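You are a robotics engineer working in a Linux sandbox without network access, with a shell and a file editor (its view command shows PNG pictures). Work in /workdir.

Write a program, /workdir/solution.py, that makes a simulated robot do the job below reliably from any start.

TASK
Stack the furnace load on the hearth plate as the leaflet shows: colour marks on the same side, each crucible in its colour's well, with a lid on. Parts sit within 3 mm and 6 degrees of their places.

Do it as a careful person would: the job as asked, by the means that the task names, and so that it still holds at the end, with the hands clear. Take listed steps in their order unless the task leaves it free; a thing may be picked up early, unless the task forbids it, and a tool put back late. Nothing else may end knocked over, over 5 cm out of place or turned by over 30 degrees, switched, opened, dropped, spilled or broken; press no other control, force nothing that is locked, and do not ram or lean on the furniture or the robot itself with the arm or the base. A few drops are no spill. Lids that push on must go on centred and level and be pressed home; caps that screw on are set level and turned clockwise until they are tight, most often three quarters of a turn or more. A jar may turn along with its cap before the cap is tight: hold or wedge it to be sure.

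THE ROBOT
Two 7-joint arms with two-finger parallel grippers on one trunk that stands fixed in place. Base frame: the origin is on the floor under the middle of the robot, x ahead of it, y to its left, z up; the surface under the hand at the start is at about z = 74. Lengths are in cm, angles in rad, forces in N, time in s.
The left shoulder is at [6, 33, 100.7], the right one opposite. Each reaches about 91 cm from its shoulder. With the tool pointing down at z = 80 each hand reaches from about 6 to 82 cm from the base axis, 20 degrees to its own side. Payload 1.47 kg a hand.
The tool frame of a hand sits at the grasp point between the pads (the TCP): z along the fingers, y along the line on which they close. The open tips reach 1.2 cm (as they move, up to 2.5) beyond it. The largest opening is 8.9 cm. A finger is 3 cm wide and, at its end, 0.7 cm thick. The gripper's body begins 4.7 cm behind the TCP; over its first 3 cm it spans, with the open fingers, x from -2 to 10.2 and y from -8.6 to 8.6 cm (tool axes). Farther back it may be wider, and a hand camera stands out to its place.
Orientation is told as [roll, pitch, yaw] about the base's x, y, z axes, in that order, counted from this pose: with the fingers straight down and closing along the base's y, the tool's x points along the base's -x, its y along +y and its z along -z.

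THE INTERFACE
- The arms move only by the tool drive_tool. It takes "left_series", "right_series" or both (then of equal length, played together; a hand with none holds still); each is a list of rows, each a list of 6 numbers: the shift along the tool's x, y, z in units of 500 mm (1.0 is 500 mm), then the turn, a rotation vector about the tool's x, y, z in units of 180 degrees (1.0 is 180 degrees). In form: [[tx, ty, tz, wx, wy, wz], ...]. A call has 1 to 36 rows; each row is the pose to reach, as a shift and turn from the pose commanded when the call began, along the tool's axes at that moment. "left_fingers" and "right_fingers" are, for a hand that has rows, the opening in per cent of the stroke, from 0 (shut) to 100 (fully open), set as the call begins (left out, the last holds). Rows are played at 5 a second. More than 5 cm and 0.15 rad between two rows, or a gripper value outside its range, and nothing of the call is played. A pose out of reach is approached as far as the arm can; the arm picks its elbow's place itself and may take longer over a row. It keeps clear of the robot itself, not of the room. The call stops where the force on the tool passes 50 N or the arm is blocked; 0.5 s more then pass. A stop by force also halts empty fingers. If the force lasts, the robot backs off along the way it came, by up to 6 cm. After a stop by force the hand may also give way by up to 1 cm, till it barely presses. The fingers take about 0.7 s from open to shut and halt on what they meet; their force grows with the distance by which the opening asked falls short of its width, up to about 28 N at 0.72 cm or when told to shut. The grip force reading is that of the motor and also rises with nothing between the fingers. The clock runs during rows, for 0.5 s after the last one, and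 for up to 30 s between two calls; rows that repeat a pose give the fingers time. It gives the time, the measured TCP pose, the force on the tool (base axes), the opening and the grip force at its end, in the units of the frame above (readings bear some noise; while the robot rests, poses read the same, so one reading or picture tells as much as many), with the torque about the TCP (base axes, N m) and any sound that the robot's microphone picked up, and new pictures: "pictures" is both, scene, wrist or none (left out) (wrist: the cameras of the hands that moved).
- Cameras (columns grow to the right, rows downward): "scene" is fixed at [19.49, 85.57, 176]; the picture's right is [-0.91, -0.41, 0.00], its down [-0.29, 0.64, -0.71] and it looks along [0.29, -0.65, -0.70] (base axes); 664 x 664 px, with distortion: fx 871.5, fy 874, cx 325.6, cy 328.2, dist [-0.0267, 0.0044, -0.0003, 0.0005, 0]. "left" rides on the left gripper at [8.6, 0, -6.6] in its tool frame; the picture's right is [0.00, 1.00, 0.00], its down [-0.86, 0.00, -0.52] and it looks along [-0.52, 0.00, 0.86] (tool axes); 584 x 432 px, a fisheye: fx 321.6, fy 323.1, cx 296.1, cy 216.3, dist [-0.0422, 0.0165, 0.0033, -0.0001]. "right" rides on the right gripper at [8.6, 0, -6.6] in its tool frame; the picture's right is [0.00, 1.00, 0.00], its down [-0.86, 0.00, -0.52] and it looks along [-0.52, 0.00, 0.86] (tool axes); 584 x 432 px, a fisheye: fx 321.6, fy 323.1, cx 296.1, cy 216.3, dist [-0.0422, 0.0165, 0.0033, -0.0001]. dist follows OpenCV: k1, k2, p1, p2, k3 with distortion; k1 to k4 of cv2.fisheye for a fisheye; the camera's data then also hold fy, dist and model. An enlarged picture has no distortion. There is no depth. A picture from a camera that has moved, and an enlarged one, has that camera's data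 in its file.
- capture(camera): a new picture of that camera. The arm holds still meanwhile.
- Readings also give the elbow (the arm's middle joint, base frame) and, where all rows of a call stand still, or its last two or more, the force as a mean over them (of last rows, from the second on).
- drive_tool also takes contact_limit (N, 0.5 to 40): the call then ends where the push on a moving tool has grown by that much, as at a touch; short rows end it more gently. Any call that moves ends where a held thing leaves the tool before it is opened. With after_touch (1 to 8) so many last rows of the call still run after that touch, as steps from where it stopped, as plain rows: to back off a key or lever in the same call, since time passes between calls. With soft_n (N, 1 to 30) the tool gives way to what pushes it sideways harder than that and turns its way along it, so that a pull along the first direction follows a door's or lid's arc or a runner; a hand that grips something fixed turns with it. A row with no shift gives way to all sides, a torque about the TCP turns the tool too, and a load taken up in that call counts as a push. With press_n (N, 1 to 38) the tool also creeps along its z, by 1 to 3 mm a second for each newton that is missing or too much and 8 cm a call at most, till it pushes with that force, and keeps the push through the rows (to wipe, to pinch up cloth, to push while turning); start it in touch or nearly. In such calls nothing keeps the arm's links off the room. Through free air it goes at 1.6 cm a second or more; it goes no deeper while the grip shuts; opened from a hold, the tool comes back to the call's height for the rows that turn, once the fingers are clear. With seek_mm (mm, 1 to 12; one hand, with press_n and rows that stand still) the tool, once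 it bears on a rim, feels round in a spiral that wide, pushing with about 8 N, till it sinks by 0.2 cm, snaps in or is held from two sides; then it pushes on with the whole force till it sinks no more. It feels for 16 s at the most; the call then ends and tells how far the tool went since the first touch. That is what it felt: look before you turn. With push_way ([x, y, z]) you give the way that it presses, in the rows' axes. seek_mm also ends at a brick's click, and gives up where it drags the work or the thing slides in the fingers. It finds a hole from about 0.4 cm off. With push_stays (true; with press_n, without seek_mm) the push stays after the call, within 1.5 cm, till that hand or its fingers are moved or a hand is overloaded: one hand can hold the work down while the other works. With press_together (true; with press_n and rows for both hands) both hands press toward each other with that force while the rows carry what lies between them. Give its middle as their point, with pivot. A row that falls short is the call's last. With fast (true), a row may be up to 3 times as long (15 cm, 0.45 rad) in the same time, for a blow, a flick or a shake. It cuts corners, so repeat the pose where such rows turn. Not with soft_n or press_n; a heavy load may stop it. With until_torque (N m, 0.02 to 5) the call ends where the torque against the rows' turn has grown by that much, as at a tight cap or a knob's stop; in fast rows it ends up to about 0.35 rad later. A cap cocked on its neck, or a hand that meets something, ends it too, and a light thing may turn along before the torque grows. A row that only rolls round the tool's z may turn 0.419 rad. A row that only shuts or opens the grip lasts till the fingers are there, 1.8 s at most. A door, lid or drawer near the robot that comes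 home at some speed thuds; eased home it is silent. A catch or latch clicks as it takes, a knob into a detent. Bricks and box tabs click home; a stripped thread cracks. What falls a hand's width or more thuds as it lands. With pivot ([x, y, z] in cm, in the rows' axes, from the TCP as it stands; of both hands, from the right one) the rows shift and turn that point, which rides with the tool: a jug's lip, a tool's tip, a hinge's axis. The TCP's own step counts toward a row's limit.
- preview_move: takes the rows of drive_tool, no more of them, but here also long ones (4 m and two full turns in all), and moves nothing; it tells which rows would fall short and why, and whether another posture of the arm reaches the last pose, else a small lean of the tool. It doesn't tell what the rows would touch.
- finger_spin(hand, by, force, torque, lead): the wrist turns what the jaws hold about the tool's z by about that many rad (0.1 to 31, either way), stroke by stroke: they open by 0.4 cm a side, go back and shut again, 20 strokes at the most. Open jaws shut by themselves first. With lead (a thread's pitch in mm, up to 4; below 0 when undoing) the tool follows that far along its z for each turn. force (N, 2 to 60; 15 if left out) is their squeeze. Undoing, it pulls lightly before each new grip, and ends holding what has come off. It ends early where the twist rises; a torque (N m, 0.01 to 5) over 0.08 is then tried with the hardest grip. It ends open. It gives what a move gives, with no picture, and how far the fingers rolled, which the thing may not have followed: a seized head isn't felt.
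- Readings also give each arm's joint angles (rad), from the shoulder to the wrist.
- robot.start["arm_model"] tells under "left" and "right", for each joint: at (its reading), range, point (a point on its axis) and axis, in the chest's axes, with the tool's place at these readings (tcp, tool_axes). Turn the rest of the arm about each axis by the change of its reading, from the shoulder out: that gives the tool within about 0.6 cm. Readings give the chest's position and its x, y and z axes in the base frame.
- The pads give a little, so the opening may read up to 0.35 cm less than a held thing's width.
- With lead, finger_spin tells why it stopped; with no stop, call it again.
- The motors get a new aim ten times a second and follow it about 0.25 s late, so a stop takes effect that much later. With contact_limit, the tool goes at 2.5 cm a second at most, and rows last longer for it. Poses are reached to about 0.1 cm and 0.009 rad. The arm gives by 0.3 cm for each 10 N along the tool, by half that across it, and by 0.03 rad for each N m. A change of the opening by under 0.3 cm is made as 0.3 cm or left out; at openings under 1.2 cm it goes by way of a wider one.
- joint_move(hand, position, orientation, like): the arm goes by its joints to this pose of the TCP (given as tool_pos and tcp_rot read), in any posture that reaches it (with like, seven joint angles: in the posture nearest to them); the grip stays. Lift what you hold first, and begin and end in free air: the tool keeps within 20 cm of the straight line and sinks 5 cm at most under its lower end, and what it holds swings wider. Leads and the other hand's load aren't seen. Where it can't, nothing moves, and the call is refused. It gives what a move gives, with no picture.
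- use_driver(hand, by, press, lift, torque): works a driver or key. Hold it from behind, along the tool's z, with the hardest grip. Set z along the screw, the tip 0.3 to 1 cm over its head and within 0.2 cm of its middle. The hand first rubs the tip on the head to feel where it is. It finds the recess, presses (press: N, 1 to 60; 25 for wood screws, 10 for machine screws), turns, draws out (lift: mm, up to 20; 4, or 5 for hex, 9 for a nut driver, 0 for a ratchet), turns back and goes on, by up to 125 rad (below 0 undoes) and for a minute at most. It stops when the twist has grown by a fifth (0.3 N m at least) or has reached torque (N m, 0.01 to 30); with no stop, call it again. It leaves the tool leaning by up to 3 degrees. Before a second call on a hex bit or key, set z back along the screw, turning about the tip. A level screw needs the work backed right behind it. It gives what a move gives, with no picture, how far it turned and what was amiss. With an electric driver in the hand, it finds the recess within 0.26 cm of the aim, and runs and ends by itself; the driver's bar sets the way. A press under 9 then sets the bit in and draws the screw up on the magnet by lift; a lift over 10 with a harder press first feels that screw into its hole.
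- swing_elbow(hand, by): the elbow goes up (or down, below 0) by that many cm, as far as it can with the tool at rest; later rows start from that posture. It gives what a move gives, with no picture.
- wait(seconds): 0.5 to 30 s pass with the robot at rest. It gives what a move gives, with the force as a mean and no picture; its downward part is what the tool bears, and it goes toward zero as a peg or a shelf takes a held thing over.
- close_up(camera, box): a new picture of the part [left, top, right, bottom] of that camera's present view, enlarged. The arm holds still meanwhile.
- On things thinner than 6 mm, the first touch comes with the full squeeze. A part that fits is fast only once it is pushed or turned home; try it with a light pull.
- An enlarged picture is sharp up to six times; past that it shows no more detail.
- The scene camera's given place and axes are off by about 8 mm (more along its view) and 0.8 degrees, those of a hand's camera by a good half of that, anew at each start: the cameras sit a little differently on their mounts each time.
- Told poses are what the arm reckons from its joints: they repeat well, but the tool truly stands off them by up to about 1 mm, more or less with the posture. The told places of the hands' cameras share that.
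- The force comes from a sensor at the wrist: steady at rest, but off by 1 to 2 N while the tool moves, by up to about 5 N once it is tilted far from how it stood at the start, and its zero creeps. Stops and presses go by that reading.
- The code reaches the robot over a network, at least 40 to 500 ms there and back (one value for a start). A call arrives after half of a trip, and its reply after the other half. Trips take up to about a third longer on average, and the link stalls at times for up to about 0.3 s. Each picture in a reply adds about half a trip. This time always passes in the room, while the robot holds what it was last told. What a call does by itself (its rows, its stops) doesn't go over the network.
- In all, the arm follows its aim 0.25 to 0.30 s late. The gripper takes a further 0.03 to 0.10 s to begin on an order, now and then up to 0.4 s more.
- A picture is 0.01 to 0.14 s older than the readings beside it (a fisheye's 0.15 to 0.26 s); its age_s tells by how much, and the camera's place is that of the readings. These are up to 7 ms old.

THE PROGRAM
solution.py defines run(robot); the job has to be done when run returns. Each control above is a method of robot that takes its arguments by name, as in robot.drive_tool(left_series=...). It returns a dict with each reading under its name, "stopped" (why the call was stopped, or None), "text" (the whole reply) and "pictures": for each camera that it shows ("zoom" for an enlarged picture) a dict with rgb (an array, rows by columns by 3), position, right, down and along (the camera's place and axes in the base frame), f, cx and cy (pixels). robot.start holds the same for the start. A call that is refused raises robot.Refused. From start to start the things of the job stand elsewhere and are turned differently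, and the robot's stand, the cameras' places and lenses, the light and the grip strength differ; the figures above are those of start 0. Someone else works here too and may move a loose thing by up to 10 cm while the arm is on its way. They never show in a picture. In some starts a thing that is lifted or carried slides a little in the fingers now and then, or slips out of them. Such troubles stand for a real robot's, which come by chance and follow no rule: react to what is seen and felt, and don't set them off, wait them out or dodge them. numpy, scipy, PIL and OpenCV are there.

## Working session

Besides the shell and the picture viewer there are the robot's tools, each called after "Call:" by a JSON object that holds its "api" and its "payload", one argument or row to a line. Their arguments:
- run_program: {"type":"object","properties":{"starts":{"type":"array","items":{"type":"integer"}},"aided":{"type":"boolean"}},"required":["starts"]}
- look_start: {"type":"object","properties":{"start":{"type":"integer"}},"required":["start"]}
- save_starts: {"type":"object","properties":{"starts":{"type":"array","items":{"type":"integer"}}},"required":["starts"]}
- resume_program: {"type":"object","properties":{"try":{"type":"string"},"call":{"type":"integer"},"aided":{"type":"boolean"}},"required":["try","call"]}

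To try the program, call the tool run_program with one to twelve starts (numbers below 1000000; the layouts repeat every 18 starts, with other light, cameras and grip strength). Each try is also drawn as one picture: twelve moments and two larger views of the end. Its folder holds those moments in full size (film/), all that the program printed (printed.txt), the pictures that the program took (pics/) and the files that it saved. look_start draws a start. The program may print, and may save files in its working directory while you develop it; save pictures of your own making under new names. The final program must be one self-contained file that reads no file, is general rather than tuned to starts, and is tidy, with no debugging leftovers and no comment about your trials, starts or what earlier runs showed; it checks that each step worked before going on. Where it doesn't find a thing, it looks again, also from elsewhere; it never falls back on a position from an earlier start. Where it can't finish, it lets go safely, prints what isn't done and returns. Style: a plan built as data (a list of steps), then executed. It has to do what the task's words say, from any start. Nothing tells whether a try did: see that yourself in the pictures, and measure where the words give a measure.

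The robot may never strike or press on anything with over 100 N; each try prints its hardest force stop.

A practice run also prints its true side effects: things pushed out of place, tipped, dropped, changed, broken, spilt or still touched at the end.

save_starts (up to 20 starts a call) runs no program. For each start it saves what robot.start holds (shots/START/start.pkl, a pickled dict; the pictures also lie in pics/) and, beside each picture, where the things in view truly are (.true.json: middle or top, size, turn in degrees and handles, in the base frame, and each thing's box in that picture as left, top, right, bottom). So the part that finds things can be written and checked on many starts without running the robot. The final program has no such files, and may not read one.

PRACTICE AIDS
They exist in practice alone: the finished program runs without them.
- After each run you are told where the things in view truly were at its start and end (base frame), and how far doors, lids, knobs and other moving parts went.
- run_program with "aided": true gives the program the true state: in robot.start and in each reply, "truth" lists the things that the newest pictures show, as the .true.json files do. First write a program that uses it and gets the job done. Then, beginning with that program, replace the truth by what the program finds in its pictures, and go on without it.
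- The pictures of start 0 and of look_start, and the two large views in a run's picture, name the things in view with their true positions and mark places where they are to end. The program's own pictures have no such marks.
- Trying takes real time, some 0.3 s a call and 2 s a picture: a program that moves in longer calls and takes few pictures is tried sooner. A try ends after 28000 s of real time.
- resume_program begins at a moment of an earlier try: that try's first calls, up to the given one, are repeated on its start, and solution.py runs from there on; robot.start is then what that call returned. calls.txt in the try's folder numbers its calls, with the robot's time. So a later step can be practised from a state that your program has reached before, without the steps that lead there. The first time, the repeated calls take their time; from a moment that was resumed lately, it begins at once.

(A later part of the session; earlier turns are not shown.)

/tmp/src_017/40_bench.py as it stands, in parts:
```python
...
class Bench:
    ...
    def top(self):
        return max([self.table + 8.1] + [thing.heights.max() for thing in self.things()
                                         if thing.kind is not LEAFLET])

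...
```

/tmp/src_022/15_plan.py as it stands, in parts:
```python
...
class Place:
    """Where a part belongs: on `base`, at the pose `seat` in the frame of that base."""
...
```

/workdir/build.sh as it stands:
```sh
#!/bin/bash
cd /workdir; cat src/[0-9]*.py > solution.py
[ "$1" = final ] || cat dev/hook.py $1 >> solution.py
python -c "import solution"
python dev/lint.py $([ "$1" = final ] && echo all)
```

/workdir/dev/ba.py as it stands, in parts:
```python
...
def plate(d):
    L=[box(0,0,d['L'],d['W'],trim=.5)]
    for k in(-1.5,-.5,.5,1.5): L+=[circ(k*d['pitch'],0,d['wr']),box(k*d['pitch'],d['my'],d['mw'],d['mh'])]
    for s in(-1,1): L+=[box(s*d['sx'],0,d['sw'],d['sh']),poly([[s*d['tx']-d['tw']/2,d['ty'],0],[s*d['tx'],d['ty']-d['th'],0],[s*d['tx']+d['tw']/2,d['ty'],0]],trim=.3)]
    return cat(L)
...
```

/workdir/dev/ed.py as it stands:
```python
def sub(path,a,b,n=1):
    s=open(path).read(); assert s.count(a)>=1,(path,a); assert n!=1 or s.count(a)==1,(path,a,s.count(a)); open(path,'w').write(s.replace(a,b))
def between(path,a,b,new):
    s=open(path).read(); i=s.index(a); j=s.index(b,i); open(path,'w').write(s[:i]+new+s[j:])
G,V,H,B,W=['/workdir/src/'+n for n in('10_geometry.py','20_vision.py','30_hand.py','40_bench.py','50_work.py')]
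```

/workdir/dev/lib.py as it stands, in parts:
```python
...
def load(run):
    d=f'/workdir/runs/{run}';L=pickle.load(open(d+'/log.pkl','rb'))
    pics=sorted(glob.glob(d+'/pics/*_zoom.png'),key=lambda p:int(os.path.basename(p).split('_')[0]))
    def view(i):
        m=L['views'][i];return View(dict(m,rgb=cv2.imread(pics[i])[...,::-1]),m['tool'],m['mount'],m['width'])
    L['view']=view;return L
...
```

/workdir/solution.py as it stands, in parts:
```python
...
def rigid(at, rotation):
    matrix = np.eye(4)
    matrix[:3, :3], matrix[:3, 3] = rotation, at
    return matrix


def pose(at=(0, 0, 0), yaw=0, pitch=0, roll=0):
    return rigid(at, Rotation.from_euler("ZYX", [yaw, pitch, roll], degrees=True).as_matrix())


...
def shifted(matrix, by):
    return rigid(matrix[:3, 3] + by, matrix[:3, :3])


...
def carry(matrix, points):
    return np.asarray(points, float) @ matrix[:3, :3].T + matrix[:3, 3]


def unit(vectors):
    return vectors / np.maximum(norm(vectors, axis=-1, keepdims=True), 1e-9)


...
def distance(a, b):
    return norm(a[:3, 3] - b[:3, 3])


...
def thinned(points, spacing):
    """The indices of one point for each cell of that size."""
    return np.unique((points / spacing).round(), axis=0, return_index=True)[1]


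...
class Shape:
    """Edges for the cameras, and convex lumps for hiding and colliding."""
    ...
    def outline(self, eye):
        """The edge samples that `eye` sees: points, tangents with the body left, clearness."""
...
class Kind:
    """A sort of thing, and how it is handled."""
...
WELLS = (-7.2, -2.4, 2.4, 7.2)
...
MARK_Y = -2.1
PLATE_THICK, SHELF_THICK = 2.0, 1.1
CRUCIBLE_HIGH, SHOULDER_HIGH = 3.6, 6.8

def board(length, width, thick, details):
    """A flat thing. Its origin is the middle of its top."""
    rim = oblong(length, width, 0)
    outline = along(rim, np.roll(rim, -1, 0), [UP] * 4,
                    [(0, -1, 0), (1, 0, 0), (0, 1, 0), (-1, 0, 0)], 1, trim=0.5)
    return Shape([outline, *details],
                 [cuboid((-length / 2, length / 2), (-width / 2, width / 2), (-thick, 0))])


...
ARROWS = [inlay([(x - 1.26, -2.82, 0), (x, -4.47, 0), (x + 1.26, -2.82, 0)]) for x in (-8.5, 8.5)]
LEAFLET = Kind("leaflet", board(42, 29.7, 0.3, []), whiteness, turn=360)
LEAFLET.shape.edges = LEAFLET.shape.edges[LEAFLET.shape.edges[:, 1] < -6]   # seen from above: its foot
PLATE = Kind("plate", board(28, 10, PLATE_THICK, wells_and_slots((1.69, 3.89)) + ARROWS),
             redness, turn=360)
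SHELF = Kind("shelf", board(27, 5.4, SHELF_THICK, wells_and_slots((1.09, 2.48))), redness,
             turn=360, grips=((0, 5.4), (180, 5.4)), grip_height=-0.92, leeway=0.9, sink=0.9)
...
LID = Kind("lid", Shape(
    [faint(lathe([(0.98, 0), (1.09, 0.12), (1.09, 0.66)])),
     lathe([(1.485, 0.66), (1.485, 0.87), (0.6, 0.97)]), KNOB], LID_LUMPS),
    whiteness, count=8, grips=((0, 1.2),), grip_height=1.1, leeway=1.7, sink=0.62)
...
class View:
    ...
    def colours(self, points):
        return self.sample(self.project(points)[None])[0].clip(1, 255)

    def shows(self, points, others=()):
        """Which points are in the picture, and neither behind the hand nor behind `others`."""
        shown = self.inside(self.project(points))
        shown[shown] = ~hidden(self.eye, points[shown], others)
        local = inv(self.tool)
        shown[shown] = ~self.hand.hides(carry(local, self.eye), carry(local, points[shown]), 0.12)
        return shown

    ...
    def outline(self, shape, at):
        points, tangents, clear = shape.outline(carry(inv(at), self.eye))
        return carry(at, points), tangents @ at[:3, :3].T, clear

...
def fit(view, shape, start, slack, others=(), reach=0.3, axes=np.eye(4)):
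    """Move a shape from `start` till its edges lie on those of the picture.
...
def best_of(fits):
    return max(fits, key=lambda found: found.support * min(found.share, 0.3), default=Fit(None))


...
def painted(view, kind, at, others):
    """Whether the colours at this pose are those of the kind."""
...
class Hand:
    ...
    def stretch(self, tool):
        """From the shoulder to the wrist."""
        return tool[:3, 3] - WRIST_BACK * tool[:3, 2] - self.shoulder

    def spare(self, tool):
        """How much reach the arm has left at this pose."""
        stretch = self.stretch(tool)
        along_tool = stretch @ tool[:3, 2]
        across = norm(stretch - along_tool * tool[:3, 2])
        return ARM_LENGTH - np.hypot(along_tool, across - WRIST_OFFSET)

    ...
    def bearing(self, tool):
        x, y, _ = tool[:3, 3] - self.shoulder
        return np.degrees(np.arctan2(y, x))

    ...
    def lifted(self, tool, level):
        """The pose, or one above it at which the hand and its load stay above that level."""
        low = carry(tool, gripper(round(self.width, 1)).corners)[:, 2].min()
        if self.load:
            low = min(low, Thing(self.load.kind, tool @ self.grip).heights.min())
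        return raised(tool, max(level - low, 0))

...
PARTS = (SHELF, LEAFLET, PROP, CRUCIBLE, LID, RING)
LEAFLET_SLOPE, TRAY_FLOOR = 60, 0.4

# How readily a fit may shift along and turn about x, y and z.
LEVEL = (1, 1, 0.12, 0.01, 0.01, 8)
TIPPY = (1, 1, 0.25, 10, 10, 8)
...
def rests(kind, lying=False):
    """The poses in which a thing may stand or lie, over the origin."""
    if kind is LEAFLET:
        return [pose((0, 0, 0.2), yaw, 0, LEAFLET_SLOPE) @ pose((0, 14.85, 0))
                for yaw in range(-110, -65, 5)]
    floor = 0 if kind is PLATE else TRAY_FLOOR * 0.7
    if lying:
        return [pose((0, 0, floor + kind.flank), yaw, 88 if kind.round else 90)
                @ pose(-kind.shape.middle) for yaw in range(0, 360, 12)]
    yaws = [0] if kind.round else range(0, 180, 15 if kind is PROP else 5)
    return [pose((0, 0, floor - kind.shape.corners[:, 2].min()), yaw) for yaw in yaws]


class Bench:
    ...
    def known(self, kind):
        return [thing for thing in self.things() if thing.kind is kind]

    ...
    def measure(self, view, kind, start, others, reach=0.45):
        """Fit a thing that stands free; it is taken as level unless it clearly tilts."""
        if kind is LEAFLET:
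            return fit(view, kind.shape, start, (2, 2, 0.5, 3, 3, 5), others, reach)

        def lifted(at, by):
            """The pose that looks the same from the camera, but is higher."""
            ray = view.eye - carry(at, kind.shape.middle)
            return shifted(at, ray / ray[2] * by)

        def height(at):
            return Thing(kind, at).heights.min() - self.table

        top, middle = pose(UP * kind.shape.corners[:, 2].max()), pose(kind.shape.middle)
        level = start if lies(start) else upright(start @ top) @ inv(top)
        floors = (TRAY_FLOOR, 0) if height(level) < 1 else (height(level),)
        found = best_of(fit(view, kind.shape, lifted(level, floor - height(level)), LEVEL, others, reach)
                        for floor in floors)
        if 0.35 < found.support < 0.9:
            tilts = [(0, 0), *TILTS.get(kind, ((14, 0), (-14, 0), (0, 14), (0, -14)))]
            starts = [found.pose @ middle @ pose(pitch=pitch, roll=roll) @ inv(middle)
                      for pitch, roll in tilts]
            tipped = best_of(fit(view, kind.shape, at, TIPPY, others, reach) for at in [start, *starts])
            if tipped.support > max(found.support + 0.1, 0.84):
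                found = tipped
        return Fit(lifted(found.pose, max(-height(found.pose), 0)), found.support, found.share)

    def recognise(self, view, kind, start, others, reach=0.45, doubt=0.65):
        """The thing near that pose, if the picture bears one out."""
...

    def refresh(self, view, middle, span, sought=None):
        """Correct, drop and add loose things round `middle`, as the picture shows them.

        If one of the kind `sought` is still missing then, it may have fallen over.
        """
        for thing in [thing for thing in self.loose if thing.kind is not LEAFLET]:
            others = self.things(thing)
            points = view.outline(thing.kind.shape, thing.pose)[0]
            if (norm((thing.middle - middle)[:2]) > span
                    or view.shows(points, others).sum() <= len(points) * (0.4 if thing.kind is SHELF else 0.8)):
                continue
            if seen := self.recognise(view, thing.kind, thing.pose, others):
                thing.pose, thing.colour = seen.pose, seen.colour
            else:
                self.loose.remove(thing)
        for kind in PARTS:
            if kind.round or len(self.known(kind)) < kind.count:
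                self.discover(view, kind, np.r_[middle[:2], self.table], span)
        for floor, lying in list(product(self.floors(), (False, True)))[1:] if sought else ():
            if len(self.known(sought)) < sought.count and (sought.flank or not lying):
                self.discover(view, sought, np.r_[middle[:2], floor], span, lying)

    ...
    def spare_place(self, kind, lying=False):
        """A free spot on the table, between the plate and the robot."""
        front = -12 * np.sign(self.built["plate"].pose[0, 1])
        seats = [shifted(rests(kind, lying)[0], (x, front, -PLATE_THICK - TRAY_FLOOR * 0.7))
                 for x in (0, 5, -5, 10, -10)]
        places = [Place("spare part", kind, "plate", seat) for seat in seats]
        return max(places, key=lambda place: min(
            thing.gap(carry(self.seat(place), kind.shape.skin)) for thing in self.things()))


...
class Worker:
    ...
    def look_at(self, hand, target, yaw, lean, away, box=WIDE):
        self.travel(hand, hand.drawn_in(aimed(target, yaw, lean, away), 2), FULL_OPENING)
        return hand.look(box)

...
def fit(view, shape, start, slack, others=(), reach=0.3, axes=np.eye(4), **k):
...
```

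```bash
cd /workdir; cat dev/lint.py; ./build.sh final; awk 'length>100 {print FILENAME": "FNR": "$0}' src/*.py
```

```text
import ast,builtins,symtable,sys,re
src=open('/workdir/solution.py').read()
top=symtable.symtable(src,'s','exec')
defined={s.get_name() for s in top.get_symbols() if s.is_assigned() or s.is_imported() or s.is_namespace()}|set(dir(builtins))|{'_F','self','thing'}
used=set()
def walk(t):
    for s in t.get_symbols():
        if s.is_referenced() and (s.is_global() or t is top):
            used.add(s.get_name())
            if s.get_name() not in defined: print('UNDEFINED',s.get_name(),'in',t.get_name())
    for c in t.get_children(): walk(c)
walk(top)
tree=ast.parse(src)
attrs={n.attr for n in ast.walk(tree) if isinstance(n,ast.Attribute)}
stored={n.attr for n in ast.walk(tree) if isinstance(n,ast.Attribute) and isinstance(n.ctx,ast.Store)}
fields=set()
for c in ast.walk(tree):
    if isinstance(c,ast.ClassDef):
        for n in c.body:
            if isinstance(n,ast.FunctionDef): fields.add(n.name)
            if isinstance(n,ast.AnnAssign): fields.add(n.target.id)
for n in ast.walk(tree):
    if isinstance(n,ast.Attribute) and isinstance(n.value,ast.Name) and n.value.id in('self','hand','bench','thing','grasp','place','kind','view','worker','base','plate') and n.attr not in stored|fields: print('ATTR?',n.value.id,n.attr,n.lineno)
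if len(sys.argv)>1:
    print('unused',sorted(n for n in defined-set(dir(builtins))-used if n not in('run','_F')))
    print('unused members',sorted(f for f in fields|stored if f not in {n.attr for n in ast.walk(tree) if isinstance(n,ast.Attribute) and isinstance(n.ctx,ast.Load)} and f'"{f}"' not in src and not f.startswith('__')))
    print('long',[i+1 for i,l in enumerate(src.split('\n')) if len(l)>100])
unused ['self', 'thing']
unused members []
long [172, 293, 379, 578, 621, 650, 703, 750, 909, 933, 939, 964, 984, 998, 1174, 1221, 1347]
src/10_geometry.py: 172:     return np.vstack([corners, points[thinned(points, max(0.6, np.ptp(corners, axis=0).max() / 8))]])
src/10_geometry.py: 293: LEAFLET.shape.edges = LEAFLET.shape.edges[LEAFLET.shape.edges[:, 1] < -6]   # seen from above: its foot
src/15_plan.py: 31:     lids = [Place(f"lid of the {place.name}", LID, place.name, pose((0, 0, CRUCIBLE_HIGH - LID.sink)))
src/20_vision.py: 179:         white = np.maximum(view.colours(above), view.colours(below) * view.shows(below, others)[:, None])
src/20_vision.py: 222:     marks, bare = (carry(at, [(x - aside * np.sign(x), MARK_Y, 0) for x in WELLS]) for aside in (0, 1.5))
src/30_hand.py: 5: MOUNT = rigid((8.63, 0, -6.62), np.array([[0, 1, 0], [-0.8559, 0, -0.5172], [-0.5172, 0, 0.8559]]).T)
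src/30_hand.py: 58:         return shifted(tool, -max(spare - self.spare(tool), 0) * unit(self.stretch(tool) * [1, 1, 0]))
src/30_hand.py: 105:         self.aim = poses[-1] @ rigid(trust * miss[:3, 3], Rotation.from_rotvec(trust * turn).as_matrix())
src/40_bench.py: 81:             if (found.support > 0.78 and found.share > 0.15 and painted(view, PLATE, found.pose, riders)
src/40_bench.py: 105:         found = best_of(fit(view, kind.shape, lifted(level, floor - height(level)), LEVEL, others, reach)
src/40_bench.py: 111:             tipped = best_of(fit(view, kind.shape, at, TIPPY, others, reach) for at in [start, *starts])
src/40_bench.py: 136:             if doubt < 1 and (thing := self.recognise(view, kind, start, others, 1.5 * step, doubt)):
src/40_bench.py: 156:                     or view.shows(points, others).sum() <= len(points) * (0.4 if thing.kind is SHELF else 0.8)):
src/40_bench.py: 170:         """Whether the picture shows a part in its place; None where too little of it is in sight."""
src/50_work.py: 153:         return min(self.hands, key=lambda hand: 100 * bool(hand.load) - hand.side * np.clip(y, -40, 40)
src/50_work.py: 200:         views = [self.look_at(hand, plate.middle, hand.bearing(plate.pose) + yaw * hand.side, lean, 24)
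src/50_work.py: 326:             found = max(fits, key=lambda found: found.support - 0.1 * distance(found.pose, load.pose))
```

```bash
cd /workdir; python - <<'E'
import sys; sys.path.insert(0,'dev')
from ed import *
P='/workdir/src/15_plan.py'
sub(G,'''    return np.vstack([corners, points[thinned(points, max(0.6, np.ptp(corners, axis=0).max() / 8))]])
''','''    spacing = max(0.6, np.ptp(corners, axis=0).max() / 8)
    return np.vstack([corners, points[thinned(points, spacing)]])
''')
sub(G,'''def board(length, width, thick, details):
    """A flat thing. Its origin is the middle of its top."""
''','''def board(length, width, thick, details, seen_up_to=np.inf):
    """A flat thing, whose outline is seen up to some y. Its origin is the middle of its top."""
''')
sub(G,'''    return Shape([outline, *details],''','''    return Shape([outline[outline[:, 1] < seen_up_to], *details],''')
sub(G,'''LEAFLET = Kind("leaflet", board(42, 29.7, 0.3, []), whiteness, turn=360)
LEAFLET.shape.edges = LEAFLET.shape.edges[LEAFLET.shape.edges[:, 1] < -6]   # seen from above: its foot
''','''LEAFLET = Kind("leaflet", board(42, 29.7, 0.3, [], seen_up_to=-6), whiteness, turn=360)
''')
sub(P,'''    lids = [Place(f"lid of the {place.name}", LID, place.name, pose((0, 0, CRUCIBLE_HIGH - LID.sink)))
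            for place in crucibles]
''','''    on_top = pose((0, 0, CRUCIBLE_HIGH - LID.sink))
    lids = [Place(f"lid of the {place.name}", LID, place.name, on_top) for place in crucibles]
''')
sub(V,'''        white = np.maximum(view.colours(above), view.colours(below) * view.shows(below, others)[:, None])
''','''        lower = view.colours(below) * view.shows(below, others)[:, None]
        white = np.maximum(view.colours(above), lower)
''')
sub(V,'''    marks, bare = (carry(at, [(x - aside * np.sign(x), MARK_Y, 0) for x in WELLS]) for aside in (0, 1.5))
''','''    marks, bare = (carry(at, [(x - aside * np.sign(x), MARK_Y, 0) for x in WELLS])
                   for aside in (0, 1.5))
''')
sub(H,'''MOUNT = rigid((8.63, 0, -6.62), np.array([[0, 1, 0], [-0.8559, 0, -0.5172], [-0.5172, 0, 0.8559]]).T)
''','''MOUNT = rigid((8.63, 0, -6.62), [[0, -0.8559, -0.5172], [1, 0, 0], [0, -0.5172, 0.8559]])
''')
sub(H,'''        return shifted(tool, -max(spare - self.spare(tool), 0) * unit(self.stretch(tool) * [1, 1, 0]))
''','''        outward = unit(self.stretch(tool) * [1, 1, 0])
        return shifted(tool, min(self.spare(tool) - spare, 0) * outward)
''')
sub(H,'''        self.aim = poses[-1] @ rigid(trust * miss[:3, 3], Rotation.from_rotvec(trust * turn).as_matrix())
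''','''        believed = rigid(trust * miss[:3, 3], Rotation.from_rotvec(trust * turn).as_matrix())
        self.aim = poses[-1] @ believed
''')
sub(B,'''            if (found.support > 0.78 and found.share > 0.15 and painted(view, PLATE, found.pose, riders)
''','''            if (found.support > 0.78 and found.share > 0.15
                    and painted(view, PLATE, found.pose, riders)
''')
sub(B,'''        found = best_of(fit(view, kind.shape, lifted(level, floor - height(level)), LEVEL, others, reach)
                        for floor in floors)
''','''        starts = [lifted(level, floor - height(level)) for floor in floors]
        found = best_of(fit(view, kind.shape, at, LEVEL, others, reach) for at in starts)
''')
sub(B,'''            starts = [found.pose @ middle @ pose(pitch=pitch, roll=roll) @ inv(middle)
                      for pitch, roll in tilts]
            tipped = best_of(fit(view, kind.shape, at, TIPPY, others, reach) for at in [start, *starts])
''','''            starts = [start] + [found.pose @ middle @ pose(pitch=pitch, roll=roll) @ inv(middle)
                                for pitch, roll in tilts]
            tipped = best_of(fit(view, kind.shape, at, TIPPY, others, reach) for at in starts)
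''')
between(B,'''            if doubt < 1 and (thing := self.recognise''','''    def refresh(''','''            thing = doubt < 1 and self.recognise(view, kind, start, others, 1.5 * step, doubt)
            if thing and self.add(thing) and kind.count == 1:
                break

    def add(self, thing):
        """Note a loose thing. If it is the only one of its sort, it is no longer where it was."""
        twins = [old for old in self.known(thing.kind)
                 if old.colour == thing.colour and (thing.colour or thing.kind.count == 1)]
        if any(old not in self.loose for old in twins):
            return False
        self.loose = [old for old in self.loose if old not in twins] + [thing]
        return True

''')
sub(B,'''            if (norm((thing.middle - middle)[:2]) > span
                    or view.shows(points, others).sum() <= len(points) * (0.4 if thing.kind is SHELF else 0.8)):
                continue
''','''            enough = len(points) * (0.4 if thing.kind is SHELF else 0.8)
            if norm((thing.middle - middle)[:2]) > span or view.shows(points, others).sum() <= enough:
                continue
''')
sub(B,'''            if norm((thing.middle - middle)[:2]) > span or view.shows(points, others).sum() <= enough:
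''','''            if (norm((thing.middle - middle)[:2]) > span
                    or view.shows(points, others).sum() <= enough):
''')
sub(B,'''        """Whether the picture shows a part in its place; None where too little of it is in sight."""''',
'''        """Whether the picture shows a part in its place; None if too little of it is in sight."""''')
sub(W,'''        return min(self.hands, key=lambda hand: 100 * bool(hand.load) - hand.side * np.clip(y, -40, 40)
                   - 16 * (hand is self.busy))
''','''        return max([hand for hand in self.hands if not hand.load] or self.hands,
                   key=lambda hand: hand.side * np.clip(y, -40, 40) + 16 * (hand is self.busy))
''')
sub(W,'''        views = [self.look_at(hand, plate.middle, hand.bearing(plate.pose) + yaw * hand.side, lean, 24)
''','''        bearing = hand.bearing(plate.pose)
        views = [self.look_at(hand, plate.middle, bearing + yaw * hand.side, lean, 24)
''')
sub(W,'''            found = max(fits, key=lambda found: found.support - 0.1 * distance(found.pose, load.pose))
''','''            found = max(fits, key=lambda new: new.support - 0.1 * distance(new.pose, load.pose))
''')
sub(B,'''LEAFLET_SLOPE, TRAY_FLOOR = 60, 0.4
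''','''LEAFLET_SLOPE, TRAY_FLOOR = 60, 0.4
ANY_FLOOR = 0.28    # a height from which a fit finds both the table and a tray's floor
''')
sub(B,'''0 if kind is PLATE else TRAY_FLOOR * 0.7''','''0 if kind is PLATE else ANY_FLOOR''')
sub(B,'''-PLATE_THICK - TRAY_FLOOR * 0.7''','''-PLATE_THICK - ANY_FLOOR''')
E
./build.sh final; python - <<'E'
import solution as s, numpy as np
print(s.MOUNT, np.array([[0, 1, 0], [-0.8559, 0, -0.5172], [-0.5172, 0, 0.8559]]).T)
print(s.LEAFLET.shape.edges.shape)
E
./build.sh
```

```text
unused ['self', 'thing']
unused members []
long []
[[ 0.     -0.8559 -0.5172  8.63  ]
 [ 1.      0.      0.      0.    ]
 [ 0.     -0.5172  0.8559 -6.62  ]
 [ 0.      0.      0.      1.    ]] [[ 0.     -0.8559 -0.5172]
 [ 1.      0.      0.    ]
 [ 0.     -0.5172  0.8559]]
(109, 14)
```

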